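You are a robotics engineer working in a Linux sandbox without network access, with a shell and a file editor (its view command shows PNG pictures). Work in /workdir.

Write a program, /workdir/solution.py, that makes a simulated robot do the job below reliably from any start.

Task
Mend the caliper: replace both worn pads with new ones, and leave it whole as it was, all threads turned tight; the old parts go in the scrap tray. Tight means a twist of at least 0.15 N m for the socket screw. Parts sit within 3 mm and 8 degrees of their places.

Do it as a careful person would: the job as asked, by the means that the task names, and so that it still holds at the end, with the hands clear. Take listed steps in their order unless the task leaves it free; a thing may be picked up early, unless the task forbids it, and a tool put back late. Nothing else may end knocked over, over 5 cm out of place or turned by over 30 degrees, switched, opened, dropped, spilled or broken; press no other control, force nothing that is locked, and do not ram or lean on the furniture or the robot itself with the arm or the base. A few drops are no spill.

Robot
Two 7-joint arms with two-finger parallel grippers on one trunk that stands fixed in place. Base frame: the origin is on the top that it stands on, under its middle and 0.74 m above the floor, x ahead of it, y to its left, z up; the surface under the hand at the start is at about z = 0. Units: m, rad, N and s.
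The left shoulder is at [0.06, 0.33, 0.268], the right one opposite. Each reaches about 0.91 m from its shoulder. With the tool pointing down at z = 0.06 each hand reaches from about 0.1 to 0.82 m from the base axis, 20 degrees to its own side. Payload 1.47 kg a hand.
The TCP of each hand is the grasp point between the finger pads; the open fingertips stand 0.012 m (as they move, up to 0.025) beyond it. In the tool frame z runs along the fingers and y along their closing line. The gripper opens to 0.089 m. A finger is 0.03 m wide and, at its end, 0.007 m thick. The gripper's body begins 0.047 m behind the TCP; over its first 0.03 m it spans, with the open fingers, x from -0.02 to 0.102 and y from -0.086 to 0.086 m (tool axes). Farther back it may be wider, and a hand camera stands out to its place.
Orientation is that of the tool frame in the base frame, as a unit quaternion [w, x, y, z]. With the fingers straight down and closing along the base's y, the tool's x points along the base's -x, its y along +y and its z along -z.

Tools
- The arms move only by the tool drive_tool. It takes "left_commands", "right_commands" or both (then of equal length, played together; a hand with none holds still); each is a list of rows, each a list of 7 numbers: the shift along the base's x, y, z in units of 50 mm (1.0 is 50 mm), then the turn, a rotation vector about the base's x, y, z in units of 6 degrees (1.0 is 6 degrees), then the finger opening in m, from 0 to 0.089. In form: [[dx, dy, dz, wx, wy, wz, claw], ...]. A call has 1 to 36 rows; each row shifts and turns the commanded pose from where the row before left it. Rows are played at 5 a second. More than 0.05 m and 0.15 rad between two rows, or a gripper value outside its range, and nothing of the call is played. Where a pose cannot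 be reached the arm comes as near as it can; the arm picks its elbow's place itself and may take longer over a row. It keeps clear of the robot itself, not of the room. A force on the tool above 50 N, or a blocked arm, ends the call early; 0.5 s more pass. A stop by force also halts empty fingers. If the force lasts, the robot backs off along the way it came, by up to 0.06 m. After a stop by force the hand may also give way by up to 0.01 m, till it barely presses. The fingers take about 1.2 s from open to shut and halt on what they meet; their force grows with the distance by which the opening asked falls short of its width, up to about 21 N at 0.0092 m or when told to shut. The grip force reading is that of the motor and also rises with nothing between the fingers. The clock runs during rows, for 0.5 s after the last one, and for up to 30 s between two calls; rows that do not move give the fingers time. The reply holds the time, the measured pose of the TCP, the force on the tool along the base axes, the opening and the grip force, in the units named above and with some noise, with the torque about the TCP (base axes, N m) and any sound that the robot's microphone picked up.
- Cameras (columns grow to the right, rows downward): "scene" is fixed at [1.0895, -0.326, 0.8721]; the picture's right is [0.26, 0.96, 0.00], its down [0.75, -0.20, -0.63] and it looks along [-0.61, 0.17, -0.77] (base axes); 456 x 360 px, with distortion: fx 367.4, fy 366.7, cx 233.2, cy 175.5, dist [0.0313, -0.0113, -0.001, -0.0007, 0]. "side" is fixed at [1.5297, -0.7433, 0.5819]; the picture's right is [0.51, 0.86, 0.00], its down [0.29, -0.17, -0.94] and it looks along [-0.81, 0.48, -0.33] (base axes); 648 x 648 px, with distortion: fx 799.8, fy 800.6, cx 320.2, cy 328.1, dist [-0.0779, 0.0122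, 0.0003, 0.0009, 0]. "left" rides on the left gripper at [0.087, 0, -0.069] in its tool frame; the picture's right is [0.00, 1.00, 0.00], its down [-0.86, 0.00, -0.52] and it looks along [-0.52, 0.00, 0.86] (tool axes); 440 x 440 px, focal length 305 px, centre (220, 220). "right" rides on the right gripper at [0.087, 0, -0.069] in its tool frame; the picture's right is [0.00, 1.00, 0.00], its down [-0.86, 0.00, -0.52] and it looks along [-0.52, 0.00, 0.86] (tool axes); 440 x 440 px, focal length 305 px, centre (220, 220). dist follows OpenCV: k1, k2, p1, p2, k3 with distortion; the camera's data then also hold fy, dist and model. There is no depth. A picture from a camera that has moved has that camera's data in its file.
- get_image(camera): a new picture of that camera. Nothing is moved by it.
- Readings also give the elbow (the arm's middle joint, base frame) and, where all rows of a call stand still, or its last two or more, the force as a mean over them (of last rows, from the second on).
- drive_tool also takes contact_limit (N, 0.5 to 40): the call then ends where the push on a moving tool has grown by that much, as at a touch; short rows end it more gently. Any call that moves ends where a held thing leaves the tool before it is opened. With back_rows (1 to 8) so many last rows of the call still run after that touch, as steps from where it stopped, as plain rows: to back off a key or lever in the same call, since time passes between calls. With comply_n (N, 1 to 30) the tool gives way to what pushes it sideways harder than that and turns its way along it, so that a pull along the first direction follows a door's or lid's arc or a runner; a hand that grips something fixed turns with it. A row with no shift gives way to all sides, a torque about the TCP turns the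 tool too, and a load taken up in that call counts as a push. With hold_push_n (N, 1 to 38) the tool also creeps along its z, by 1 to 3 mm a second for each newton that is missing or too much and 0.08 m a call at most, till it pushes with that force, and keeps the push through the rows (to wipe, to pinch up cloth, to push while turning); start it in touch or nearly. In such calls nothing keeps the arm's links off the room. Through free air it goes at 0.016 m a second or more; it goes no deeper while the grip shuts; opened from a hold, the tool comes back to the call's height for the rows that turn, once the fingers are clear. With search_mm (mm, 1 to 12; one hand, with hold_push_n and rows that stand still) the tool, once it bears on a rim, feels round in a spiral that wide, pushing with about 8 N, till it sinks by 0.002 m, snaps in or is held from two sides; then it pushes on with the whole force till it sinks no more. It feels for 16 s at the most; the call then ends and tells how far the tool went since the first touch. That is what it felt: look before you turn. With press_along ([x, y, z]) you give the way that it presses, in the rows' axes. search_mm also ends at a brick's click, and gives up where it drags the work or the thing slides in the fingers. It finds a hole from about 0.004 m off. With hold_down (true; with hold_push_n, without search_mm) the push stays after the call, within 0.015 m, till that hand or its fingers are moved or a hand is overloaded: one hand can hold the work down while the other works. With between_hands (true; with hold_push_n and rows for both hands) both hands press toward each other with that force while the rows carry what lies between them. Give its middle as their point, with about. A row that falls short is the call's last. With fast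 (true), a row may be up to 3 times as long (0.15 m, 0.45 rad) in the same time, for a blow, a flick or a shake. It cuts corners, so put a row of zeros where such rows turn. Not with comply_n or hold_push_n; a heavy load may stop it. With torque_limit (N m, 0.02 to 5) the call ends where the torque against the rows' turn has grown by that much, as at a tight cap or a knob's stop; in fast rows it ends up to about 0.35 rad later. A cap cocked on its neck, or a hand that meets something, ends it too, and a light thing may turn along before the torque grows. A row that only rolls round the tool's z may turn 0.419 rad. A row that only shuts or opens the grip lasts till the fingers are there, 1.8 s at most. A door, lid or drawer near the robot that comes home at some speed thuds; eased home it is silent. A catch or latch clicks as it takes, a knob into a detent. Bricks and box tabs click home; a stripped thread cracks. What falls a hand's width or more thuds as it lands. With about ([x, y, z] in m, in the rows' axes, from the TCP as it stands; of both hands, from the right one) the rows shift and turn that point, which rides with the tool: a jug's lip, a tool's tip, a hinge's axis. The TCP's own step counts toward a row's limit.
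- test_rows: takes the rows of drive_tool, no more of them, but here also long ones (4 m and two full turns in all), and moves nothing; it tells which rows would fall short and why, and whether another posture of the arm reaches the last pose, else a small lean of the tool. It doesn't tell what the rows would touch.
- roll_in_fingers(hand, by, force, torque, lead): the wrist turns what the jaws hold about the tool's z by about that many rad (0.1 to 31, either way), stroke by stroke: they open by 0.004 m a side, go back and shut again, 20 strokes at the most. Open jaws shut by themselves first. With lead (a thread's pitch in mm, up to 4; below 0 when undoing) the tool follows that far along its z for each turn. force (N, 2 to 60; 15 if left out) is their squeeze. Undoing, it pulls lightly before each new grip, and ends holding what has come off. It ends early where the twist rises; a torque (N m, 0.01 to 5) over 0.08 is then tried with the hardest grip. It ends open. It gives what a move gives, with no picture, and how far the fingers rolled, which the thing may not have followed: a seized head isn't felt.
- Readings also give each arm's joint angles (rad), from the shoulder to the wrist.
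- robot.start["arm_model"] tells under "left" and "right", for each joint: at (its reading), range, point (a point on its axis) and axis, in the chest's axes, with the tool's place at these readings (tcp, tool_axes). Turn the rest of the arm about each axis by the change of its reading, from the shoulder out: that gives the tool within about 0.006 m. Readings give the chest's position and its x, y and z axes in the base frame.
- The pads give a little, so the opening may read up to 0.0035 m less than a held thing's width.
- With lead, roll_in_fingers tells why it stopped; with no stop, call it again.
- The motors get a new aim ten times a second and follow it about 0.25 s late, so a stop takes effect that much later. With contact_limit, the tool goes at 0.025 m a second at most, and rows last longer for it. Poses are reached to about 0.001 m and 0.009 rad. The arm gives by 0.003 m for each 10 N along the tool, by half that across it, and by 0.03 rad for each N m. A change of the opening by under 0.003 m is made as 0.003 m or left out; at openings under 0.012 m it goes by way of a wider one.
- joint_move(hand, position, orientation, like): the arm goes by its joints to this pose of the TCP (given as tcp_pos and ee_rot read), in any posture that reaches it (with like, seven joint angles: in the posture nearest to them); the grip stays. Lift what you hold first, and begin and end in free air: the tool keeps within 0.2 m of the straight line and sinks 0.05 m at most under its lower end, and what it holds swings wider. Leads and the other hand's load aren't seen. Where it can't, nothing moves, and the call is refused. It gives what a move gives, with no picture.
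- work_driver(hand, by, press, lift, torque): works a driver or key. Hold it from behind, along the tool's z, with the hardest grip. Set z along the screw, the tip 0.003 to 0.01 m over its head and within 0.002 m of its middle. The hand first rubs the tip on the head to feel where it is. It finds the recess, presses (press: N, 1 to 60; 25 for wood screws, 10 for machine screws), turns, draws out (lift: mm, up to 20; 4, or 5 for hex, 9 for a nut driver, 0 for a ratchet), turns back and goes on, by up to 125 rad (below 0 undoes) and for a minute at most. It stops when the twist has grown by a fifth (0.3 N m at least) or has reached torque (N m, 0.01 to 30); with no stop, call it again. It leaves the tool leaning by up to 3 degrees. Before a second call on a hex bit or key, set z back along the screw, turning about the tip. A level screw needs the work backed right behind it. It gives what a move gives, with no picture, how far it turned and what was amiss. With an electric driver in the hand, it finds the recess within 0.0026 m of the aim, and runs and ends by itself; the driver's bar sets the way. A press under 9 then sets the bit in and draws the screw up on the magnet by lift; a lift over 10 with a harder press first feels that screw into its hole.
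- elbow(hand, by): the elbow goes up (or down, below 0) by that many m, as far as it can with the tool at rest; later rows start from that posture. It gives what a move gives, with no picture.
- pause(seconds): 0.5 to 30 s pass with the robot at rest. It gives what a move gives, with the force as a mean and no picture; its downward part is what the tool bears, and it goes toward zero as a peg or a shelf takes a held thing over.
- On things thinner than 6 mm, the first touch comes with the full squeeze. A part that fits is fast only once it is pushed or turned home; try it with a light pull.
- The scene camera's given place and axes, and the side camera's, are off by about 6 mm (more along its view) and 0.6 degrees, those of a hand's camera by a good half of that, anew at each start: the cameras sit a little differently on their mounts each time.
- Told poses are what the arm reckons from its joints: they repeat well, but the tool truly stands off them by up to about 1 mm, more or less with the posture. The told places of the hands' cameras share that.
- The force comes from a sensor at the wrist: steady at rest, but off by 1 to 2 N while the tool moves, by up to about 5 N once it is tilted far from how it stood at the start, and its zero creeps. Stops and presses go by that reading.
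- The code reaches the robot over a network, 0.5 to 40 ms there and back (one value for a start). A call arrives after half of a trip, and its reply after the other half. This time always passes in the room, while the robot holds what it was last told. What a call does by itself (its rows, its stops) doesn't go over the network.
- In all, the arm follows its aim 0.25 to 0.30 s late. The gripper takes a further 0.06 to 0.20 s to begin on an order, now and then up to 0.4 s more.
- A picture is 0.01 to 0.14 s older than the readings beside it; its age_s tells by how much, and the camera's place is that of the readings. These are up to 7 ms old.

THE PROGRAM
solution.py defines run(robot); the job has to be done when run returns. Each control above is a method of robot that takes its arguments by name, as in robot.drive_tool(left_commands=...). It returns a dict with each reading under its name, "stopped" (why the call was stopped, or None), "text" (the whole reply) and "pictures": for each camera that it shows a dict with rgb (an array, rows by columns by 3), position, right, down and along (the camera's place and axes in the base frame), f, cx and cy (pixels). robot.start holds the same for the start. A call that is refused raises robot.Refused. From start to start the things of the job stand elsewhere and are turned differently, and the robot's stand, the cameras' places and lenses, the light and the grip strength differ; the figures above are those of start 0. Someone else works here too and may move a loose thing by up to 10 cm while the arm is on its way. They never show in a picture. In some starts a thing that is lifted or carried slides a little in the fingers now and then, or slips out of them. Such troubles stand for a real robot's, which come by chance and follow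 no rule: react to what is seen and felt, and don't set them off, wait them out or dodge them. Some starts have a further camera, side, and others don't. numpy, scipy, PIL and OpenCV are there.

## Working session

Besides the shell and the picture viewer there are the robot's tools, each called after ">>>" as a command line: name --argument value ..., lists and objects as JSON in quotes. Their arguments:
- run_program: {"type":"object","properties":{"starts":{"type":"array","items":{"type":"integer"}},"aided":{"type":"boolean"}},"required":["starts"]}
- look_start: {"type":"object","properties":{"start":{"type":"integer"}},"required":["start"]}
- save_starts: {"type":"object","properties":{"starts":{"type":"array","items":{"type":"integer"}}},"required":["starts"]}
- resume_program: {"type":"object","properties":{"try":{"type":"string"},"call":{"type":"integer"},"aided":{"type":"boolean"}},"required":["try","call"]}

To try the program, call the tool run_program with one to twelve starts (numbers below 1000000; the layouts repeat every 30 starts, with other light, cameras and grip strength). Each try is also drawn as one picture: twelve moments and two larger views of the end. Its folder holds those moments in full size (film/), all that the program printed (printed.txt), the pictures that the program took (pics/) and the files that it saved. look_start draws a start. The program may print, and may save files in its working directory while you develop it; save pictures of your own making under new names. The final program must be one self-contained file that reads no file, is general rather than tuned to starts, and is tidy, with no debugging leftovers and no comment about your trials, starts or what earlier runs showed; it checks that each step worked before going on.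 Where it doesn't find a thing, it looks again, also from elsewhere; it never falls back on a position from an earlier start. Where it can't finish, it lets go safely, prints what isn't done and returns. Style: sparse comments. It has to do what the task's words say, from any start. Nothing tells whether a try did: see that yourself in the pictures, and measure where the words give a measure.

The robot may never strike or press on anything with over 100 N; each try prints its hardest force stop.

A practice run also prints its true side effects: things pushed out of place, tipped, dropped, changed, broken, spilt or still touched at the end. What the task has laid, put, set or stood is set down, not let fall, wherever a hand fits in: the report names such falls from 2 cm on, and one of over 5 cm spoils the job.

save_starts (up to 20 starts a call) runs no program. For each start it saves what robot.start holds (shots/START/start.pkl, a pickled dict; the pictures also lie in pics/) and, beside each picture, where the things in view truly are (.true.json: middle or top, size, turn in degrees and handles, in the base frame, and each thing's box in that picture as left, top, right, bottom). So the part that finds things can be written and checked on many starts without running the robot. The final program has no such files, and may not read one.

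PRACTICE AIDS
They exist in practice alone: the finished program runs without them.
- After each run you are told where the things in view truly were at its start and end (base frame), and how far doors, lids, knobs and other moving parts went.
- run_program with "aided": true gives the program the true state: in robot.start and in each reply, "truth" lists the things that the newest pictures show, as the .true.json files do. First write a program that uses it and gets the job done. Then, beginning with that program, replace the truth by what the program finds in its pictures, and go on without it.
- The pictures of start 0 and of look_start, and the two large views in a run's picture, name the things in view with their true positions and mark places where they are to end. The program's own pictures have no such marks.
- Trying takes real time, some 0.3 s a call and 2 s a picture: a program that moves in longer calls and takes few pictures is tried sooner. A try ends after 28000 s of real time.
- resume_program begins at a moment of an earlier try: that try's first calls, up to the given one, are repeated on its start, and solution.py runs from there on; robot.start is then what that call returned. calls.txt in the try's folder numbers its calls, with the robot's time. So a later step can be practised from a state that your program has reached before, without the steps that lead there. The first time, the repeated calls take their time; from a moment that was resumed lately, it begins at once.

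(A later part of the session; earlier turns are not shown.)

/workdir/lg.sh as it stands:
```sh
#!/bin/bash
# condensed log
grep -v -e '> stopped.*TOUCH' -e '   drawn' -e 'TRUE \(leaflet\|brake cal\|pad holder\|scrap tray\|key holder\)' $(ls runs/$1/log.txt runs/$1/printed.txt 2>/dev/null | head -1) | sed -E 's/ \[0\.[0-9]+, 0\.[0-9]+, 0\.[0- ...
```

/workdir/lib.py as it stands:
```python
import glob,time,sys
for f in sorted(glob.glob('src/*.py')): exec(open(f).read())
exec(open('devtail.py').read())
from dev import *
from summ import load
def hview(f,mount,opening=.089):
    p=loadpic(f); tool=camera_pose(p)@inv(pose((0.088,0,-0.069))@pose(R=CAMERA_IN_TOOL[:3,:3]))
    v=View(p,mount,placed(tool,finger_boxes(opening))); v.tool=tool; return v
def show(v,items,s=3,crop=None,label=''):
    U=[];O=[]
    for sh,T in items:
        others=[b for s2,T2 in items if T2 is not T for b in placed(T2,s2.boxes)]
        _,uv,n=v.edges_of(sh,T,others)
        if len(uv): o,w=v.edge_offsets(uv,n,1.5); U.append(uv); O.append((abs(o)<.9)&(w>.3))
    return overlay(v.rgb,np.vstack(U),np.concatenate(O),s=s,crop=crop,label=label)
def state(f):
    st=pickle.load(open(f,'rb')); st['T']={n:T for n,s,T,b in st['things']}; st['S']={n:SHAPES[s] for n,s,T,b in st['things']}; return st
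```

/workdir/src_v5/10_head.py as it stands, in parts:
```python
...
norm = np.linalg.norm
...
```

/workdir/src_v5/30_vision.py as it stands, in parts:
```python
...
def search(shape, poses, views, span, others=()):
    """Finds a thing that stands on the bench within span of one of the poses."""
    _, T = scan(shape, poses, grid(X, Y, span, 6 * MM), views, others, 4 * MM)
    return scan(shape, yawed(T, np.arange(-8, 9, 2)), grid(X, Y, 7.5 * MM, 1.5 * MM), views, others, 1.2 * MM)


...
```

View /workdir/runs/042_start161/film.png

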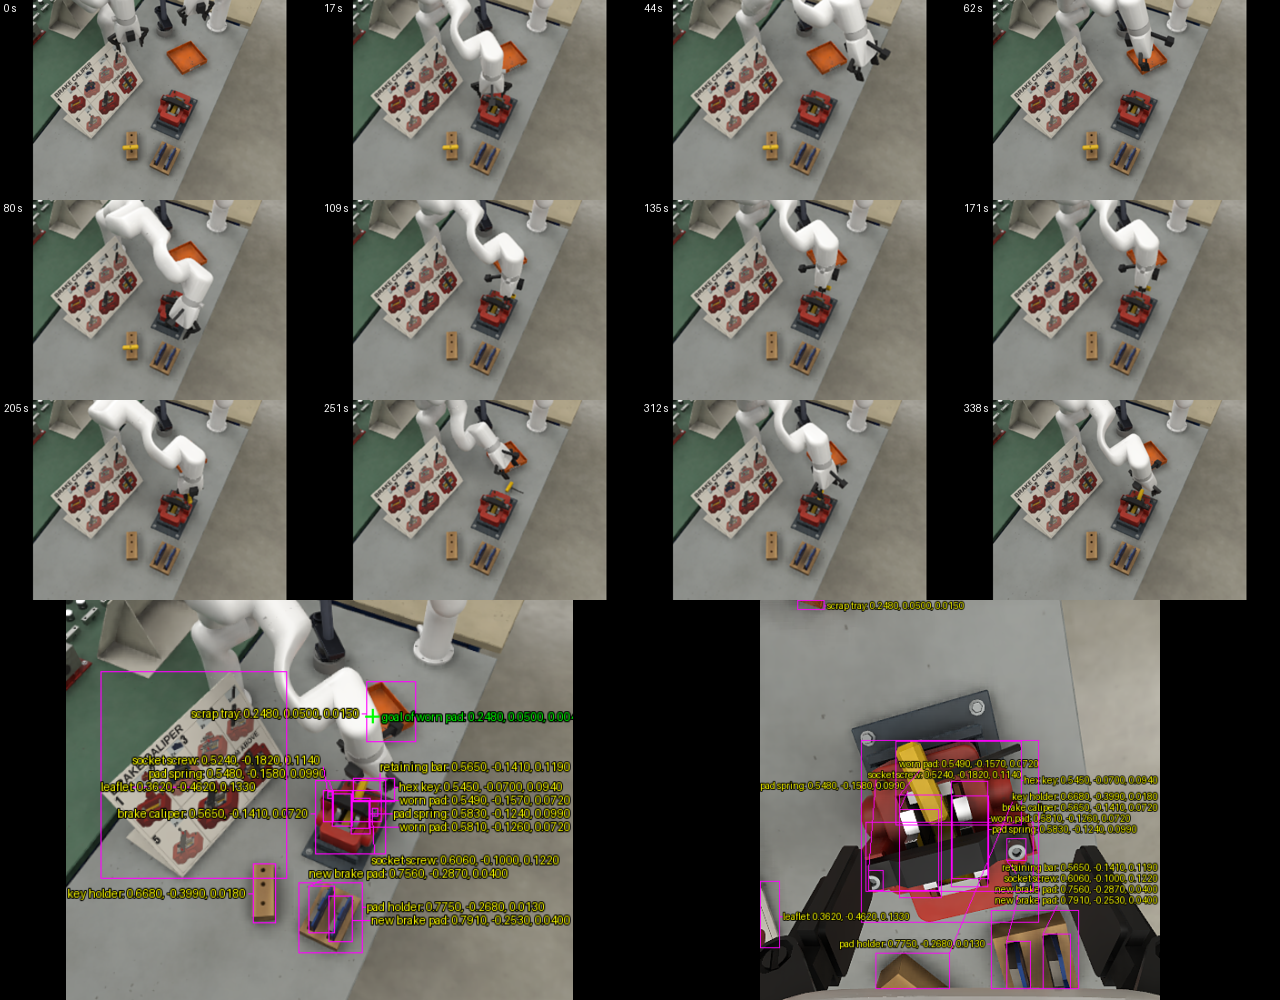

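```bash
cd /workdir && sed -n '116,120p' runs/042_start161/calls.txt; ./lg.sh 042_start160 200 | awk '{k=substr($1,2)+0} (k>=22 && k<=215)' | grep -v -e "TRUE \(new\|pad\|worn\|retain\)" -e poised -e settle | head -150
```

```text
116 219.4 s drive_tool
117 222.5 s drive_tool
118 224.8 s drive_tool
119 226.1 s joint_move
120 226.1 s get_image
[22 28s] find rack 1 0.6697 [ 0.8062 -0.3309 0. ] [0.9, 0.55] [ 0.7912 -0.321 ] 147.1306
[22 28s] STATE 0
[22 28s] caliper [ 0.5652 -0.1419 -0. ] 135.0272
[22 28s] leaflet [ 0.3663 -0.4713 0. ] 147.0
[22 28s] bar [ 0.5653 -0.1419 0.109 ] 135.0272
[22 28s] tray [0.2458 0.0591 0.0001] -51.523
[22 28s] holder [ 0.6975 -0.479 0.0001] 161.2919
[22 28s] rack [ 0.7912 -0.321 -0.001 ] 147.1306
[22 28s] key [ 0.7306 -0.4902 0.0061] -108.7081
[22 28s] new pad 1 [ 0.808 -0.295 0.0046] 147.1306
[22 28s] worn pad 1 [ 0.5824 -0.1247 0.038 ] 135.0272
[22 28s] spring 1 [ 0.5823 -0.1249 0.09 ] 135.0272
[22 28s] new pad 2 [ 0.7812 -0.3365 0.0049] 147.1306
[22 28s] worn pad 2 [ 0.5481 -0.1591 0.038 ] -44.9728
[22 28s] spring 2 [ 0.5482 -0.159 0.09 ] 135.0272
[22 28s] ===== 0 undo screw 1
[22 28s] take key 0.018 [ 0. 0. -1.] [ 0.7306 -0.4902 0.0061]
[25 35s] locate holder 0.8756 [ 0.3 -0.5 0.1 1.1 1.3 -0.1]
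[25 35s] inspect key 0.8435 [-0.7 0.1 -0.1 2. 7.6 3.6]
[27 36s] locate holder 0.8079 [ 0.1 -0.1 -0. 1.3 0.6 -1.5]
[27 36s] inspect key 0.8349 [-0.6 0.8 -0. 8.5 6.4 -1.7]
[29 40s] gripped 0.0176 [-0.4 -0.6 -0.3 4.6 0.4 0.8] [0.05 0.01 0.33]
[33 49s] TRUE hex key [0.584, -0.122, 0.198] 53.0
[33 49s] gauge wide 4 0.5616 0.6533 [ -1.7 -1.1 -0.8 -15.3 17.6 -2.1]
[33 49s] gauge key 0.6533 [-1.9 0.7 -0.7 4.7 22.8 -2.1] 0.0176
[33 49s] SLID
[35 53s] felt -0.0013 [-1.1 -0.41 3.2 ]
[37 57s] felt 0.0007 [-0.71 -0.27 2.06]
[38 58s] BINDS True [-0.2 0.2 -0.5] [-0.03 -0.05 0. ] -0.0033
[41 64s] stroke [-1.7418 0.8271 0.544 ] [-1.9 -0.2 3.9] [ 0.01 0.15 -0.02] [ 0.714 -2.393] None
[44 72s] stroke [-1.3854 0.924 1.1433] [-1.9 -1.4 4.6] [-0.03 0.18 -0.02] [ 0.66 -2.416] None
[47 81s] stroke [-1.0302 0.805 2.0439] [-1.5 -1. 4.1] [-0.08 0.08 -0.01] [ 0.627 -2.424] None
[50 90s] stroke [-0.585 0.6695 3.0444] [-2. -0.9 5. ] [ 0.01 0.14 -0.02] [ 0.606 -2.435] None
[51 91s] BINDS True [-0.3 0.1 -0.6] [-0.01 -0.05 0. ] -0.0019
[54 99s] stroke [0.3594 0.5726 8.4451] [-1.8 -1. 4.5] [-0.11 0.12 -0.01] [ 0.592 -2.435] None
[55 101s] BINDS True [-0.4 -0.2 -0.6] [ 0.03 -0.08 0. ] -0.0022
[59 109s] TRUE socket screw [0.607, -0.1, 0.119] -137.0
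[59 109s] TRUE hex key [0.584, -0.123, 0.194] 53.0
[59 109s] gauge wide 0 0.4545 0.6835 [ 0.1 -0.7 -4.7 -2.6 -3.7 2.6]
[59 109s] gauge wide 4 0.6835 0.7179 [-1.5 0.2 -4.6 7.2 12.4 8.2]
[59 109s] gauge key 0.7179 [-0.8 1.4 -4.6 14.2 1.7 8.2] 0.0181
[59 109s] SLID
[61 114s] felt -0.0001 [-0.77 -0.6 3.16]
[63 118s] felt 0.0045 [-1.23 -0.49 2.78]
[64 119s] BINDS True [ 0. -0.1 -0.7] [0.03 0. 0. ] -0.0019
[67 124s] stroke [-0.1356 1.8943 4.2683] [-1.1 0.3 5.1] [ 0.09 0.09 -0.02] [ 0.707 -2.428] None
[70 133s] stroke [-0.0586 1.6818 5.2696] [-0.1 0.6 3.3] [ 0.05 -0.02 -0.01] [ 0.654 -2.442] None
[71 134s] BINDS True [-0.3 -0.2 -0.7] [ 0.04 -0.06 0. ] -0.0015
[74 142s] stroke [0.3564 1.8084 5.7675] [-0.9 -0.3 4.5] [ 0.07 0.02 -0.02] [ 0.625 -2.454] None
[75 144s] BINDS True [-0.2 -0.1 0. ] [-0.01 -0.07 0. ] -0.0031
[78 152s] stroke [0.2926 1.5103 6.6686] [-1.4 0.6 5.6] [ 0.11 0.09 -0.01] [ 0.607 -2.466] None
[79 153s] BINDS True [-0.3 -0.2 -0.7] [ 0.03 -0.05 0.01] -0.0026
[82 161s] stroke [0.4484 1.9225 7.1672] [-1.4 -0.5 5.7] [ 0.07 -0.02 0. ] [ 0.595 -2.463] None
[83 162s] BINDS True [-0.3 0.2 -0.4] [-0.03 -0.05 0.01] -0.0028
[87 172s] stroke [0.8864 1.0703 7.171 ] [-1.6 0.2 3.9] [0.08 0. 0. ] [ 0.592 -2.471] None
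[88 173s] BINDS True [-0.5 -0.2 -0.9] [ 0.05 -0.08 0. ] -0.0028
[92 182s] stroke [0.7724 1.5802 7.0694] [-0.5 -0.3 3.3] [ 0.04 -0.18 0. ] [ 0.59 -2.471] None
[93 184s] BINDS True [-0.5 0. -0.6] [ 0. -0.09 0. ] -0.002
[97 187s] TRUE socket screw [0.606, -0.1, 0.122] 114.0
[97 187s] TRUE hex key [0.584, -0.124, 0.199] -5.0
[97 187s] gauge key 0.7179 [ 0.7 -1.1 -0.2 -13. -2.8 -5.1] 0.0181
[99 191s] felt -0.0001 [-1.14 -0.6 2.89]
[101 195s] felt 0.0079 [-1.21 -0.51 3.26]
[102 197s] BINDS True [-0.7 -0.3 -0.6] [ 0.06 -0.12 0. ] -0.0022
[103 198s] STATE 1
[103 198s] ===== 1 undo screw 2
[105 204s] TRUE socket screw [0.607, -0.1, 0.122] 114.0
[105 204s] TRUE hex key [0.548, -0.16, 0.196] 50.0
[105 204s] gauge wide 0 0.4156 0.6494 [ -1.7 -2. -1.1 -10.7 10.6 -2. ]
[105 204s] gauge key 0.6494 [-2.7 0. -1.1 1.2 15. -1.6] 0.0181
[105 204s] SLID
[107 209s] felt 0.0006 [-1.5 -0.68 3.39]
[109 213s] felt -0.0066 [-0.14 -0.11 -0.56]
[111 214s] TRUE hex key [0.55, -0.158, 0.2] 50.0
[111 214s] gauge key 0.7143 [-0.1 0.3 0.7 1.1 0. -0.7] 0.0181
[113 218s] felt 0.0002 [-1.35 -0.56 2.88]
[115 222s] felt -0.006 [-0.06 -0.14 -0.51]
[117 223s] TRUE hex key [0.549, -0.158, 0.199] 50.0
[117 223s] gauge key 0.6883 [-0.1 0.1 0.8 -1.1 0.9 -1.1] 0.0181
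[119 227s] felt -0.0003 [-1.05 -0.61 2.41]
[121 231s] felt 0.0003 [-0.86 -0.48 1.77]
[122 232s] BINDS True [-0.6 0. -0.7] [ 0.01 -0.1 0. ] -0.0016
[125 238s] stroke [-1.9609 1.521 0.4829] [-2.2 1.8 1.6] [ 0.27 0.16 -0.01] [ 0.093 -2.628] None
[128 247s] stroke [-1.8845 1.6888 0.3754] [-2.2 1.5 3. ] [ 0.22 0.13 -0.02] [ 0.166 -2.623] None
[133 257s] stroke [-0.1697 1.6795 2.7736] [-2.9 0.4 4.3] [ 0.17 0.22 -0.01] [ 0.208 -2.618] None
[137 267s] stroke [-0.0842 1.0227 2.8702] [-1.2 0.7 3.8] [ 0.18 0.01 -0.01] [ 0.227 -2.625] None
[140 276s] stroke [0.2509 1.2702 3.0653] [-2.3 0.5 5.7] [ 0.13 0.12 -0.01] [ 0.246 -2.616] None
[141 277s] BINDS True [-0.5 0. -0.7] [ 0.01 -0.1 -0.01] -0.0024
[144 285s] stroke [0.1996 0.8345 3.1684] [-1. 0.9 4.2] [ 0.09 0.01 -0.01] [ 0.255 -2.62 ] None
[148 294s] stroke [0.2715 0.9301 4.065 ] [-1.7 0.7 4.9] [ 0.08 0.1 -0.01] [ 0.26 -2.618] None
[151 303s] stroke [0.2748 0.9358 5.265 ] [-1.3 0.1 4.9] [ 0.13 0.01 -0.01] [ 0.267 -2.615] None
[152 305s] BINDS True [ 0. 0.3 -0.7] [-0.03 -0.02 0. ] -0.0016
[156 315s] stroke [-1.5167 1.5824 5.9843] [-1.8 1.4 -0.8] [ 0.24 0.19 -0.01] [ 0.272 -2.623] None
[161 326s] stroke [-1.0613 1.4898 6.1768] [-1.9 1.6 4.5] [ 0.2 0.1 -0.02] [ 0.278 -2.62 ] None
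[164 334s] stroke [-1.5288 1.7973 9.386 ] [-1.8 1. 4.4] [ 0.09 0.11 -0.01] [ 0.267 -2.627] None
[167 343s] stroke [-1.2996 1.4664 10.0722] [-2. 0.4 3.7] [ 0.08 0.25 -0.02] [ 0.264 -2.625] None
[170 351s] stroke [-1.1823 1.4301 13.5779] [-1.9 1.1 4.4] [ 0.18 0.24 -0.02] [ 0.258 -2.62 ] None
[173 359s] TRUE socket screw [0.525, -0.182, 0.12] -21.0
[173 359s] TRUE hex key [0.549, -0.159, 0.194] 50.0
[173 359s] gauge wide 0 0.4368 0.7111 [-0.9 -0.2 -4.7 6. 3.4 -3. ]
[173 359s] gauge key 0.7111 [-0.7 0.6 -4.7 6.5 -2.3 -3. ] 0.0181
[173 359s] SLID
[175 364s] felt 0.0001 [-0.89 -0.55 3.34]
[177 367s] felt -0.0062 [ 0.74 0.36 -0.36]
[179 369s] TRUE hex key [0.549, -0.159, 0.2] 50.0
[179 369s] gauge key 0.6966 [-0.1 -0.5 -0.1 -1.9 -0.7 1.9] 0.0181
[181 373s] felt 0.0 [-0.93 -0.38 2.99]
[183 377s] felt -0.0024 [ 0.98 0.4 -0.25]
[185 378s] TRUE hex key [0.549, -0.159, 0.199] 50.0
[185 378s] gauge key 0.7222 [ 0.1 -0.4 0.1 -3.8 -3.4 0.8] 0.0181
[187 382s] felt 0.0003 [-1.06 -0.36 3.04]
[189 386s] felt -0.0034 [ 0.89 0.28 -0.22]
[190 388s] TROUBLE a screw could not be turned out
[192 390s] TRUE hex key [0.734, -0.49, 0.103] 71.0
[192 390s] gauge key 0.5889 [ 0.2 -1. 1.2 -10.5 -7.6 -1.1] 0.0181
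[192 390s] locate holder 0.8319 [-0.4 0.2 -0.2 -1.2 -0.4 1. ]
[196 398s] lowered key 0.0004 T [-0.4 -0.4 0.2] [-0.5 -0.1 0.4 1.4 2.2 -5.7]
[197 398s] TRUE hex key [0.733, -0.489, 0.054] 71.0
[197 398s] locate holder 0.7576 [ 2.2 0.7 -0.2 0.2 -1.4 11. ]
[199 401s] take key 0.018 [ 0. 0. -1.] [ 0.7301 -0.4907 0.0064]
[201 406s] TRUE hex key [0.731, -0.49, 0.054] 71.0
[201 406s] locate holder 0.6154 [-0.1 -0.4 0. 1.1 3.3 -1.2]
[201 406s] inspect key 0.616 [ -2.3 1.6 0.7 -13.6 -3.6 0.7]
[203 407s] locate holder 0.6814 [-0.1 -0.2 -0. -0.4 2.2 -1.9]
[203 407s] inspect key 0.5963 [ 0.1 0.2 -0.1 0.1 -0.1 -2.4]
[205 411s] gripped 0.0176 [-0.3 0.4 -0.1 0.6 -3.3 -3.5] [ 0.32 -0.05 0.81]
[208 419s] <joint_move> stopped (right hand): the held thing left the tool; the commanded pose is now the measured one
[208 419s] TROUBLE the key has slipped out of the fingers
[209 422s] <drive_tool> heard: thud
[211 423s] TRUE hex key [0.366, -0.124, 0.009] 8.0
[215 429s] spot key [(0.0, 0.0), (0.47, 0.13), (0.51, 0.19), (0.12, 0.07), (0.12, 0.07)]
```

```bash
cd /workdir && cat t16.py; cat pic.py; ls runs/042_start160/pics | head; python3 pic.py 042_start160 3 1.0 27 33 105 111 173 203
```

```text
from lib import *
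import t2
def jobfrom(f,layout):
    d,_=t2.truth(layout); d=dict(d,arm_model=pickle.load(open(f,'rb'))['start']['arm_model'])
    class R:
        start=d
        class Refused(Exception): pass
    job,tag=load_state(Job,R(),base64.b64encode(open(f,'rb').read()))
    return job
def why(job,T,g):
    arm=job.arm
    low=arm.posture(T)
    if low is None: return 'noIK %.3f'%norm(at(T,-0.247*Z)-arm.shoulder)
    high=arm.posture(raised(T,HOVER),low)
    if high is None: return 'noIKhigh %.3f'%norm(at(raised(T,HOVER),-0.247*Z)-arm.shoulder)
    hands=np.vstack([balls_at(raised(T,h),hand_balls(g.claw)) for h in (0,.008,.02,.045,HOVER)])
    links=np.vstack([arm.link_balls(j)[1] for j in (low,high)])
    r=[]
    for n,bs in [(t.name,grown(placed(t.pose,t.shape.boxes),.008*(t.name=='leaflet'))) for t in job.things.values()]+[('robot',ROBOT[:3])]:
        for w,b in (('hand',hands),('link',links)):
            c=clearance(b,bs)
            if c<0: r.append('%s/%s %.1f'%(n,w,c*1000))
    if clearance(hands,ROBOT[3:])<0: r.append('base')
    return ' '.join(r) or 'ok j4=%.2f'%high[3]
if __name__=='__main__':
    job=jobfrom(sys.argv[1],int(sys.argv[2]))
    p=job.things['new pad 1']; c=job.things['caliper']; start=p.pose
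    for g in GRIPS[p.shape]:
        p.pose=start; a=why(job,p.pose@g.tool,g); out=[]
        if a[:2]=='ok':
            for seat in PAD_SEATS: p.pose=c.pose@seat; out.append(why(job,p.pose@g.tool,g))
        print('w%.0f'%(g.width*1000),np.round((start@g.tool)[:3,2],2),a,out)
import sys,glob
def pics(run):
    calls=[int(l.split()[0]) for l in open(f'runs/{run}/calls.txt') if 'get_image' in l]
    fs=sorted(glob.glob(f'runs/{run}/pics/*.png'),key=lambda f:int(f.split('/')[-1].split('_')[0]))
    return dict(zip(calls[::-1],fs[::-1]))
if __name__=='__main__':
    from mont import mont
    P=pics(sys.argv[1]); mont([P[int(c)] for c in sys.argv[4:]],'v/a.png',int(sys.argv[2]),float(sys.argv[3]))
000_left.json
000_left.png
000_right.json
000_right.png
000_scene.json
000_scene.png
000_side.json
000_side.png
007_right.json
007_right.png
```

View /workdir/v/a.png

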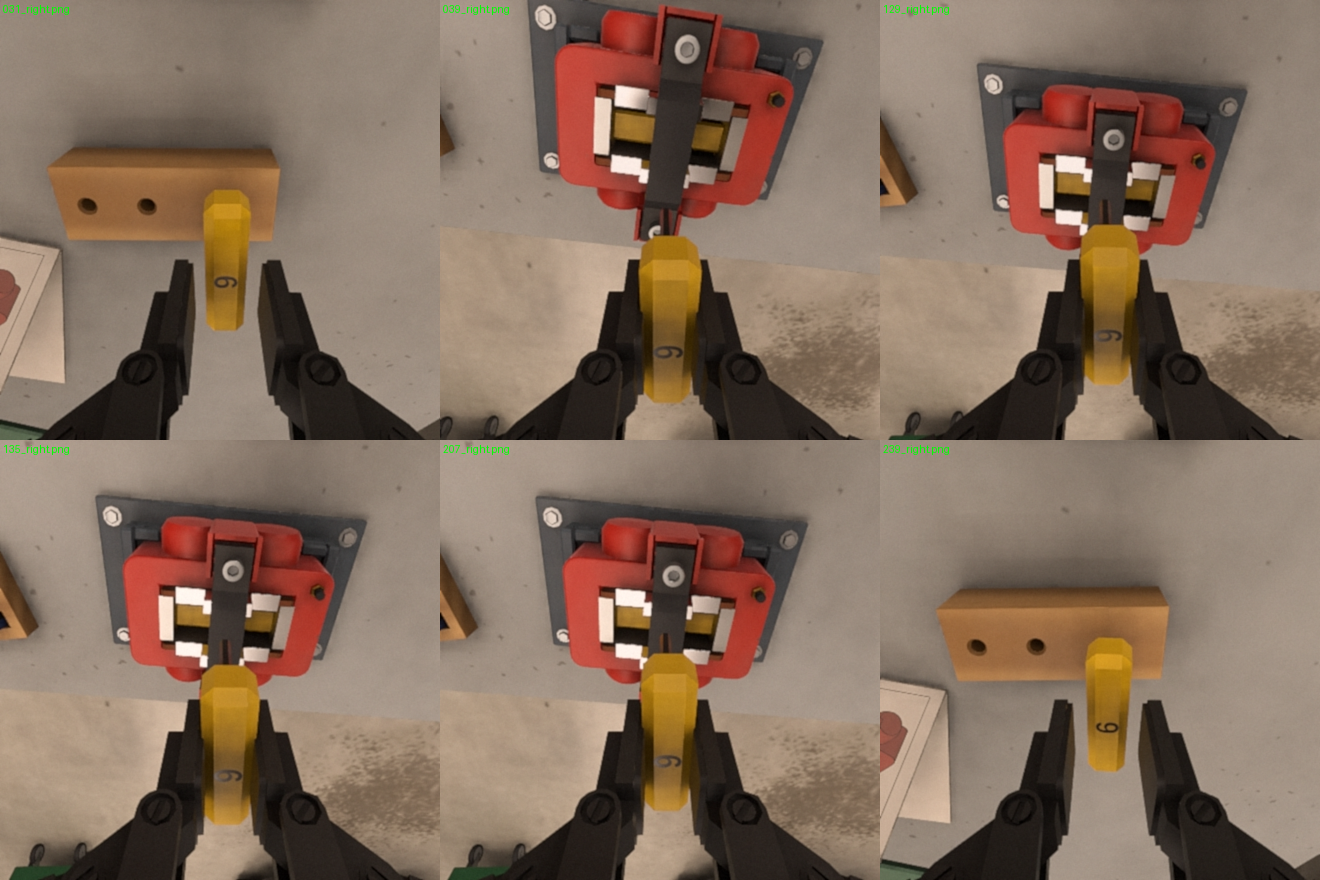

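```bash
cd /workdir && cat > st.py <<'EOF'
import re,sys,glob,os,numpy as np
for r in sys.argv[1:]:
    f=[x for x in (r+'/log.txt',r+'/printed.txt') if os.path.exists(x)][0]
    out=[];cur=None
    for l in open(f):
        m=re.search(r'gauge key ([\d.]+) \[([^\]]*)\]',l)
        if m: cur=[float(m[1]),[],False,l.split()[0][1:]]; out.append(cur)
        if 'SLID' in l and cur and not cur[1]: cur[2]=True
        m=re.search(r'stroke \[([^\]]*)\] \[([^\]]*)\]',l)
        if m and cur: cur[1].append(np.array(m[1].split(),float))
    print(r.split('/')[-1],' | '.join('%s%s %.2f n%d %.1f'%(c[3],'S'*c[2],c[0],len(c[1]),np.linalg.norm(np.mean(c[1],0)[:2])) for c in out if c[1]))
EOF
python3 st.py runs/029_* runs/030_* runs/032_* runs/042_*
```

```text
029_start0 
030_start128 33S 0.83 n10 1.3 | 79 0.71 n9 0.5 | 328 0.77 n8 0.6 | 373 0.78 n8 0.1
030_start134 33 0.78 n6 0.9 | 59S 0.80 n6 1.2 | 85 0.80 n7 2.2 | 136S 0.73 n4 0.4 | 156 0.75 n6 1.8 | 226S 0.89 n2 1.7 | 240 0.88 n1 0.7 | 267 0.79 n4 0.4 | 295S 0.84 n14 1.6 | 345 0.73 n3 1.2
032_start122 34 0.68 n9 0.2 | 86 0.68 n10 0.6 | 355 0.71 n9 0.3 | 409S 0.62 n10 0.7
032_start123 33 0.77 n9 0.7 | 85S 0.76 n10 0.3 | 333S 0.77 n4 0.6 | 356S 0.81 n2 0.4 | 483 0.79 n1 2.5 | 495 0.83 n3 1.6 | 537S 0.78 n2 0.3 | 566 0.68 n2 1.4 | 582 0.75 n4 1.0 | 661 0.77 n3 1.0
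032_start125 34 0.85 n2 1.4 | 50S 0.81 n2 1.2 | 65S 0.81 n1 1.4 | 98S 0.81 n2 0.9 | 113 0.82 n4 2.1 | 143S 0.77 n2 1.5 | 187 0.84 n1 0.9 | 200 0.85 n2 1.2 | 241S 0.89 n2 2.3 | 258 0.88 n2 1.9 | 282 0.89 n5 1.9 | 307 0.82 n2 1.6 | 322 0.84 n4 2.7 | 365S 0.57 n5 0.8 | 394S 0.75 n4 2.8 | 450 0.85 n2 1.7
032_start149 34 0.92 n23 1.3 | 156S 0.82 n8 0.5 | 213S 0.93 n2 3.3 | 251 0.90 n2 0.7 | 271S 0.84 n2 1.9 | 489 0.89 n19 1.6 | 608 0.89 n1 6.4 | 621 0.89 n2 3.2 | 717 0.91 n1 4.2 | 769 0.86 n3 5.5 | 818 0.92 n1 2.1 | 830 0.89 n1 2.8 | 902 0.87 n3 5.4 | 971S 0.88 n4 4.3 | 1022S 0.80 n5 4.0 | 1079S 0.77 n1 6.1 | 1136S 0.89 n2 1.1 | 1152S 0.76 n1 4.6
042_start155 33 0.68 n10 0.5 | 109 0.74 n11 0.5 | 218 0.75 n4 1.3 | 452S 0.69 n2 0.9 | 465S 0.73 n2 0.6 | 1184S 0.77 n2 0.2 | 1220S 0.81 n5 0.9 | 1256S 0.71 n10 1.7
042_start156 32S 0.86 n12 1.3 | 92 0.61 n10 0.7 | 323 0.78 n8 0.5 | 372 0.71 n10 1.4
042_start157 33 0.76 n10 0.6 | 82 0.75 n9 0.8 | 329S 0.75 n5 0.7 | 354S 0.82 n8 0.5 | 401 0.74 n8 0.6
042_start159 37 0.74 n10 0.2 | 94 0.79 n9 0.1 | 411 0.74 n8 1.0 | 464S 0.71 n3 0.1 | 481S 0.68 n5 0.3
042_start160 33S 0.65 n5 1.2 | 59S 0.72 n7 1.7 | 117 0.69 n13 1.5 | 270 0.78 n5 1.5
042_start161 62 0.71 n2 0.8 | 77S 0.77 n2 1.0 | 95S 0.78 n4 0.7
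```

```bash
cd /workdir && ./lg.sh 042_start155 200 | awk '{k=substr($1,2)+0} (k>=23 && k<=250)' | grep -v -e "TRUE \(new\|pad\|worn\|retain\)" -e poised -e settle -e BINDS.True -e "locate holder"| cut -c1-130 | head -130
```

```text
[24 33s] inspect key 0.768 [-0.1 0.1 0.1 0.4 1.9 0. ]
[26 34s] inspect key 0.7826 [-0.4 0.5 0.2 5.3 4.9 -0.6]
[28 38s] gripped 0.018 [ 0.1 0.1 0.4 0.2 2.2 -3.3] [-0.09 0.44 0. ]
[33 48s] TRUE hex key [0.584, -0.121, 0.198] 53.0
[33 48s] gauge key 0.6833 [-0.6 0.1 0.5 -0.7 8.5 1.3] 0.018
[35 53s] felt 0.0001 [-0.32 -0.37 3.35]
[37 57s] felt 0.0009 [ 0.02 -0.25 1.41]
[46 73s] stroke [-0.9841 -0.3471 0.0012] [-0.2 -2. 3.9] [-0.2 0.11 0. ] [ 0.623 -2.478] None
[52 94s] stroke [-0.7936 0.1065 0.8018] [-1.7 -1.3 2.8] [-0.11 0.17 0. ] [ 0.609 -2.482] None
[60 116s] stroke [-0.6915 -0.1163 1.2065] [-0.2 -1.5 4.1] [-0.09 0.13 -0.01] [ 0.599 -2.491] None
[66 137s] stroke [-0.5058 0.1259 2.0028] [-1.3 -1.1 3. ] [-0.01 0.19 -0.02] [ 0.592 -2.487] None
[72 157s] stroke [-0.2296 0.2601 2.7127] [-1.7 -1.7 4.3] [-0.08 0.14 -0.02] [ 0.588 -2.492] None
[77 177s] stroke [-0.4106 0.0719 3.9094] [-0.9 -2.4 5.1] [-0.14 0.11 -0.01] [ 0.585 -2.492] None
[82 196s] stroke [-0.3441 0.1447 4.8137] [-0.8 -2.2 3.7] [-0.1 0.1 -0.02] [ 0.578 -2.492] None
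[87 216s] stroke [-0.1161 -0.0976 5.8097] [-0.5 -1.8 5.2] [-0.12 0. -0.02] [ 0.574 -2.494] None
[92 236s] stroke [-0.238 0.2554 5.7131] [ 0.1 -2.1 5.2] [-0.14 -0.02 -0.01] [ 0.571 -2.492] None
[97 255s] stroke [-0.1296 0.3601 5.5127] [-0.6 -1.4 4.6] [-0.05 0.01 -0.02] [ 0.572 -2.498] None
[101 260s] TRUE socket screw [0.607, -0.1, 0.122] -8.0
[101 260s] TRUE hex key [0.585, -0.123, 0.199] -7.0
[101 260s] gauge key 0.7544 [-0.9 0.2 2.2 -2.4 18.9 -1.8] 0.018
[101 260s] SLID
[103 264s] felt 0.0002 [-0.82 -0.23 3.33]
[105 268s] felt 0.008 [-0.74 -0.59 3.14]
[107 271s] STATE 1
[107 271s] ===== 1 undo screw 2
[109 277s] TRUE hex key [0.548, -0.158, 0.198] 78.0
[109 277s] gauge key 0.7414 [-0. -0.1 0.5 1. 5.4 3. ] 0.018
[111 282s] felt -0.0001 [-0.95 -0.97 3.18]
[113 286s] felt 0.0004 [-0.62 -0.78 1.61]
[117 296s] stroke [-1.2257 1.1287 0.2845] [-2.2 0.3 4.4] [ 0.08 0.08 -0.02] [-0.26 -2.347] None
[120 311s] stroke [-1.2997 1.0498 0.3859] [-2.7 -0.8 4.8] [ 0.01 0.15 -0.04] [-0.152 -2.332] None
[123 326s] stroke [-1.0805 0.9372 1.0894] [-2.5 -0.8 4.8] [-0.04 0.16 -0.03] [-0.077 -2.323] None
[126 342s] stroke [-0.7952 0.7999 1.2911] [-1.2 -0.2 4.8] [-0.06 0.01 -0.03] [-0.028 -2.311] None
[129 357s] stroke [-0.74 0.9226 1.896 ] [-2.2 -0.1 5.5] [ 0.01 0.06 -0.03] [ 0.014 -2.304] None
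[134 374s] stroke [-1.0402 0.7744 2.3828] [-2.7 0. 5.6] [-0.02 0.12 -0.04] [ 0.033 -2.306] None
[137 389s] stroke [ 0.3417 -0.172 4.8046] [-0.8 -0.2 4.4] [ 0. 0. -0.03] [ 0.052 -2.3 ] None
[140 404s] stroke [0.3996 0.0964 5.5004] [-1.3 0. 4.1] [ 0.03 -0.03 -0.04] [ 0.065 -2.293] None
[144 420s] stroke [-0.0946 0.0861 6.1072] [-2. 0.6 5. ] [-0.01 0.08 -0.02] [ 0.077 -2.293] None
[147 436s] stroke [0.1744 0.5139 6.6982] [-2.9 0.5 4.6] [-0.03 0.09 -0.03] [ 0.079 -2.292] None
[150 451s] stroke [ 1.9372 -1.9127 11.6442] [ 1.8 -1.6 2. ] [-0.18 -0.2 -0.01] [ 0.068 -2.279] None
[153 458s] TRUE socket screw [0.525, -0.182, 0.121] 129.0
[153 458s] TRUE hex key [0.548, -0.16, 0.195] 78.0
[153 458s] gauge wide 0 0.3276 0.5833 [ 0.2 1.6 -2.5 28.5 -0.6 1.1]
[153 458s] gauge wide -4 0.5833 0.6207 [ 2. 6.6 -5.2 68.4 -17. 4.9]
[153 458s] gauge wide 4 0.6207 0.8246 [ -1.3 -6.6 -2.4 -99.9 24.6 2.5]
[153 458s] gauge key 0.8246 [ -6.8 -0.1 -2.4 3.2 102.8 2.2] 0.018
[153 458s] SLID
[156 463s] TRUE hex key [0.754, -0.514, 0.102] 172.0
[156 463s] gauge key 0.7895 [-0.6 -0.1 -0.2 -0.1 5.4 1.6] 0.018
[162 473s] lowered key 0.0007 T [-0.3 0. 0.5] [ 0.4 0.2 0.7 0.9 -0.3 2.1]
[163 473s] TRUE hex key [0.754, -0.515, 0.054] 172.0
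[165 476s] take key 0.018 [-0.17 0. -0.98] [ 0.7549 -0.515 0.0068]
[167 478s] inspect key 0.792 [-0.1 -0.2 0.1 -1.8 -0.3 2.9]
[169 479s] inspect key 0.7931 [-0.1 0.9 -0.3 9.7 -1.2 0.1]
[172 484s] gripped 0.018 [-0.1 -0.2 0.3 4. 0.8 -3.1] [-0.25 -0.04 0.01]
[176 488s] TRUE hex key [0.754, -0.515, 0.102] 172.0
[176 488s] gauge key 0.7188 [-1.7 -0.3 0.5 -0.7 17.5 2.6] 0.018
[176 488s] SLID
[182 498s] lowered key 0.001 T [-0.3 0.2 0.5] [ 0.3 0.4 1. 3. 0.5 -7.8]
[183 498s] TRUE hex key [0.753, -0.514, 0.054] 171.0
[185 501s] take key 0.018 [-0.17 0. -0.98] [ 0.7548 -0.5144 0.0074]
[187 502s] TRUE hex key [0.752, -0.515, 0.054] 171.0
[187 502s] inspect key 0.808 [-2.5 -0.5 0.3 -7.5 2.6 6.5]
[189 504s] inspect key 0.8609 [ 0.3 1.2 -0.1 12.8 -3.5 0.6]
[193 509s] gripped 0.018 [-0.5 0.2 -0.2 8.3 -1.3 6.3] [ 0. -0.05 -0.08]
[197 514s] TRUE hex key [0.751, -0.515, 0.101] 172.0
[197 514s] gauge key 0.65 [ 0. 0.1 -0.8 -2.1 2.1 -1. ] 0.018
[203 523s] lowered key 0.0012 T [0.2 0. 0.6] [ 0.1 -0.6 1.2 -0.7 -2.5 6.9]
[204 523s] TRUE hex key [0.752, -0.514, 0.054] 173.0
[206 526s] TROUBLE the key is not back in its holder
[207 527s] take key 0.018 [-0.17 0. -0.98] [ 0.7531 -0.5144 0.0071]
[209 529s] inspect key 0.808 [-0. -0.2 0.1 -2.1 -3.4 4.1]
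[211 530s] inspect key 0.7739 [ 0.3 1.5 -0.2 15.2 -6. -1.2]
[214 534s] gripped 0.018 [ 0.6 -0.2 0.6 7.5 1.5 -2.5] [-0.13 -0.06 -0.04]
[218 542s] TRUE hex key [0.548, -0.158, 0.197] 48.0
[218 542s] gauge key 0.746 [-0.6 0.2 -0.5 -1.1 7.9 -1.6] 0.018
[220 546s] felt 0.001 [-1.09 -0.48 3.54]
[222 550s] felt 0.0066 [-0.65 -0.14 3.1 ]
[225 556s] stroke [-1.0079 -1.0151 6.8079] [-0.7 -0.8 4.7] [-0.14 0. -0.02] [ 0.033 -2.674] None
[228 565s] stroke [-0.7079 -0.8151 7.0079] [-1.2 -0.8 4.6] [-0.12 0.07 -0.02] [ 0.093 -2.667] None
[232 575s] stroke [-1.1037 -0.7826 7.2078] [-2.4 -0.2 4.2] [-0.03 0.16 -0.01] [ 0.136 -2.662] None
[235 583s] stroke [-0.6643 -1.1698 7.1074] [-1. -0.3 4.4] [-0.09 0.04 0.01] [ 0.161 -2.667] None
[238 586s] TRUE socket screw [0.525, -0.182, 0.122] -132.0
[238 586s] TRUE hex key [0.548, -0.158, 0.198] -12.0
[238 586s] gauge key 0.6923 [-1.2 0.1 0.2 -1.3 16.7 0.7] 0.018
[240 591s] felt 0.0001 [-0.94 0.06 3.16]
[242 595s] felt 0.0079 [-0.48 -0.15 3.07]
[243 596s] STATE 2
[243 596s] ===== 2 put the key down
[245 600s] TRUE hex key [0.751, -0.512, 0.102] 172.0
[245 600s] gauge wide 0 0.5873 0.7143 [ 0.7 -0.1 0.8 -1.2 -18.4 3.6]
[245 600s] gauge key 0.7143 [-0.7 0. 0.8 -1.4 18.5 3.4] 0.018
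[247 606s] lowered key -0.0002 None [-1.4 0.3 4.2] [ 0.6 0. -0.2 -2.7 -2.7 0.2]
[248 606s] TRUE hex key [0.751, -0.512, 0.054] 172.0
[250 609s] take key 0.018 [-0.17 0. -0.98] [ 0.7533 -0.5135 0.0061]
```

```bash
cd /workdir && ./lg.sh 042_start155 200 | awk '{k=substr($1,2)+0} (k>=440 && k<=1190)' | grep -v -e "TRUE \(new\|pad\|worn\|retain\|socket\)" -e poised -e settle -e BINDS.True -e "locate holder" -e "inspect key" -e "spot key"| cut -c1-150 | head -90
```

```text
[448 902s] gripped 0.0177 [ 0.9 1.2 0.6 -3.1 4. -1.4] [-0.23 0.11 0.59]
[452 908s] TRUE hex key [0.584, -0.122, 0.2] -7.0
[452 908s] gauge key 0.6875 [-1.9 0.5 0.5 1.1 25. -1.7] 0.0177
[452 908s] SLID
[454 913s] felt -0.0005 [-0.78 -0.45 3.02]
[456 917s] felt 0.0077 [-0.74 -0.38 3.09]
[459 923s] stroke [-0.0917 0.0239 6.2989] [-0.2 0.4 2.6] [0.05 0.01 0.01] [-0.653 2.463] None
[462 932s] stroke [ 0.8532 1.6417 11.708 ] [1.7 2.3 1. ] [ 0.19 -0.14 -0.01] [-0.525 2.506] None
[465 940s] TRUE hex key [0.583, -0.123, 0.195] -7.0
[465 940s] gauge wide 0 0.629 0.7273 [-3.2 0.5 -1.1 4.8 27.4 2.6]
[465 940s] gauge key 0.7273 [-3.2 0.1 -1.1 1.2 27.8 2.6] 0.018
[465 940s] SLID
[467 945s] felt 0.0025 [-0.79 -0.44 3.95]
[469 949s] felt 0.0069 [-0.64 -0.27 3. ]
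[473 956s] stroke [-0.4234 -1.0404 5.1156] [-2.5 -1.9 3.9] [-0.07 0.23 0. ] [-0.66 2.463] None
[480 969s] stroke [-0.5284 0.2882 11.8147] [2.7 2.3 3.4] [ 0.2 -0.15 0.01] [-0.517 2.513] None
[484 978s] TRUE hex key [0.586, -0.123, 0.195] -8.0
[484 978s] gauge wide 8 0.6571 0.7465 [-2.7 -0.4 -3.2 -1.5 55.8 -1. ]
[484 978s] gauge key 0.7465 [-2.6 -0.8 -3.2 -8.9 55.1 -1. ] 0.018
[484 978s] SLID
[488 985s] TRUE hex key [0.424, -0.281, 0.058] -127.0
[488 985s] gauge key 0.7971 [ 1.8 -0.4 -0.3 -3. -12.7 -0.3] 0.018
[488 985s] SLID
[491 992s] lowered key -0.0 T [-0.2 0.3 -0.2] [ 0.7 0.6 -0. 2.4 2.3 -1.7]
[493 995s] TROUBLE the key had to be left to tip over
[497 1000s] TRUE hex key [0.494, -0.342, 0.009] -130.0
[507 1016s] hunt key 1.5241 0.7529 None [ 0.4941 -0.3418 0.0064] [[-0.64, -0.77, -0.0], [0.05, -0.04, 1.0], [-0.76, 0.64, 0.07]]
[507 1016s] take key 0.07 [-0. -0.53 -0.85] [ 0.7527 -0.5122 0.0064]
[510 1026s] locate key 0.649 [ 0.1 -0.1 -0.1 -1. -1.2 4.7]
[512 1027s] locate key 0.5906 [ 0.1 -0.1 -0.3 -2. -2.4 2.6]
[516 1034s] gripped 0.0699 [-0. 0.4 0. 0.9 3.2 -1.7] [-0.77 -0.62 2.65]
[519 1037s] TRUE hex key [0.494, -0.343, 0.098] -130.0
[519 1037s] gauge key 0.8231 [-1. -0. -0.3 -0.4 30.3 0.4] 0.0699
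[519 1037s] SLID
[522 1045s] TRUE hex key [0.749, -0.508, 0.102] 52.0
[522 1045s] gauge key 0.6692 [-1.5 0.6 0.3 9.4 16.3 -0.4] 0.0699
[524 1048s] lowered key 0.0304 Tc [ 0.2 -0.6 0.7] [ 1.6 0.2 30.4 -1.3 -4.1 -1.2]
[527 1050s] gauge key 0.6489 [-1.6 0.4 0.3 8. 17.8 -0.3] 0.0699
[527 1050s] SLID
[531 1055s] lowered key 0.0306 Tc [ 0.3 -0.7 0.8] [ 0.5 -0.6 30.6 0.7 -0.8 -2.6]
[534 1057s] TRUE hex key [0.75, -0.509, 0.102] 53.0
[534 1057s] gauge key 0.6923 [-0.6 0.1 0.2 -3.3 5.7 -0.5] 0.0699
[537 1061s] lowered key 0.0308 Tc [ 0. -0.7 1.2] [ 0.8 -0.6 30.8 2.3 -0.8 6.6]
[540 1063s] TRUE hex key [0.75, -0.509, 0.101] 52.0
[540 1063s] gauge key 0.6769 [-0.7 0. -0.1 -2.8 7.8 -0.5] 0.0699
[543 1067s] lowered key 0.0307 Tc [ 0.2 -0.7 0.8] [ 0.8 -0.4 30.7 0.1 -2.4 -3.5]
[546 1069s] TRUE hex key [0.749, -0.509, 0.101] 52.0
[546 1069s] gauge key 0.687 [-1. -0.1 0.2 -1. 11.1 -0.3] 0.0699
[550 1074s] lowered key 0.031 Tc [ 0.3 -0.7 0.9] [ 0.4 -0.5 31. -5.4 7.4 -3.4]
[553 1076s] gauge wide 4 0.6385 0.7584 [ 6.8 -5. 0.1 2.1 14.1 3.6]
[553 1076s] gauge key 0.7584 [ 8.4 0.1 0.1 -6.9 12.4 3.8] 0.0699
[553 1076s] SLID
[559 1083s] lowered key 0.0311 Tc [ 0.1 -0.5 0.8] [ 0.8 -0.5 31.1 -0.4 -3. 7.4]
[562 1085s] TRUE hex key [0.742, -0.503, 0.101] 52.0
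[562 1085s] gauge key 0.7682 [ 0.4 0.1 -0.4 0.2 -3. 0.2] 0.0699
[568 1092s] lowered key 0.0312 Tc [ 0.2 -0.4 0.8] [ 1.3 0.7 31.2 0.6 4. -1.3]
[571 1094s] TRUE hex key [0.741, -0.505, 0.1] 52.0
[571 1094s] gauge key 0.755 [ 0.8 -0. -0.2 -0.2 -7.4 0. ] 0.0699
[574 1098s] lowered key 0.0312 Tc [ 0.2 -0.5 0.9] [ 1.5 -0.1 31.2 -1.1 -4.8 0.7]
[577 1100s] TRUE hex key [0.741, -0.504, 0.101] 52.0
[577 1100s] gauge key 0.76 [ 0.5 0. -0. -0.6 -4.3 0.1] 0.0699
[583 1107s] lowered key 0.031 Tc [ 0. -0.5 0.9] [ 0.3 0.1 31. 1.1 4.9 -1.4]
[586 1109s] TRUE hex key [0.742, -0.504, 0.101] 52.0
[586 1109s] gauge key 0.7467 [ 0.7 0.2 -0.1 1.7 -6.5 -0. ] 0.0699
[589 1112s] lowered key 0.0311 Tc [ 0. -0.6 0.8] [ 0.3 -0.7 31.1 -1.5 -3.3 -1.4]
[590 1114s] set_down the key does not go into its place
[593 1116s] TRUE hex key [0.742, -0.504, 0.098] 52.0
[593 1116s] gauge wide 0 0.6309 0.7285 [ 1.2 -1. -4.4 4.7 5. 0.4]
[593 1116s] gauge key 0.7285 [ 1.5 0. -4.4 0.6 6.9 0.5] 0.0699
[593 1116s] SLID
[599 1124s] lowered key 0.0306 Tc [ 0.2 -0.6 1.1] [ 0.2 -0.6 30.6 3.6 1. -0.9]
[602 1125s] TRUE hex key [0.74, -0.503, 0.102] 52.0
[602 1125s] gauge key 0.6993 [-0.5 -0.1 0.2 -1.9 6.8 -0.2] 0.0699
[608 1133s] lowered key 0.0305 Tc [ 0.1 -0.4 1.1] [ 0.3 0.8 30.5 5.9 0.4 -2. ]
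[611 1134s] TRUE hex key [0.741, -0.503, 0.102] 52.0
[611 1134s] gauge key 0.7152 [ 0.3 -0. -0.1 1.5 -3.2 0.3] 0.0699
[617 1142s] lowered key 0.0305 Tc [ 0.3 -0.7 0.9] [ 0.8 0.1 30.5 -2.7 1.8 5.1]
[620 1144s] gauge key 0.7152 [ 0.5 -0.1 0.1 -0.3 -5. 0.3] 0.0699
[623 1148s] lowered key 0.0303 Tc [ 0.4 -0.6 1. ] [ 1.3 0. 30.3 -1.7 2.6 -3.3]
[626 1150s] TRUE hex key [0.741, -0.503, 0.102] 53.0
[626 1150s] gauge key 0.7417 [-0.2 -0.2 -0.1 -1.6 2.7 0.2] 0.0699
[632 1157s] lowered key 0.0307 Tc [ 0.4 -0.6 0.6] [ 0.5 0. 30.7 -5.4 -6.6 5.6]
[635 1159s] TRUE hex key [0.74, -0.502, 0.101] 52.0
[635 1159s] gauge key 0.75 [-0.7 -0.1 0.2 -3.6 10. -0. ] 0.0699
[638 1163s] lowered key 0.0305 Tc [ 0.4 -0.7 1.2] [ 1. 0.2 30.5 4.5 -0.2 -2.7]
[641 1165s] TRUE hex key [0.74, -0.504, 0.102] 52.0
[641 1165s] gauge key 0.7152 [ 0.3 -0.1 0.6 -1.1 -2.2 0.5] 0.0699
[647 1172s] lowered key 0.0303 Tc [ 0.5 -0.7 0.9] [ 0.4 -0.7 30.3 -1.2 1.8 -2.7]
[650 1174s] gauge key 0.72 [-0.4 -0.2 0.3 -4.9 5.5 0. ] 0.0699
[655 1180s] lowered key 0.0307 Tc [ 0.2 -0.7 0.9] [ 0.7 0. 30.7 -4.4 -2. -4. ]
```

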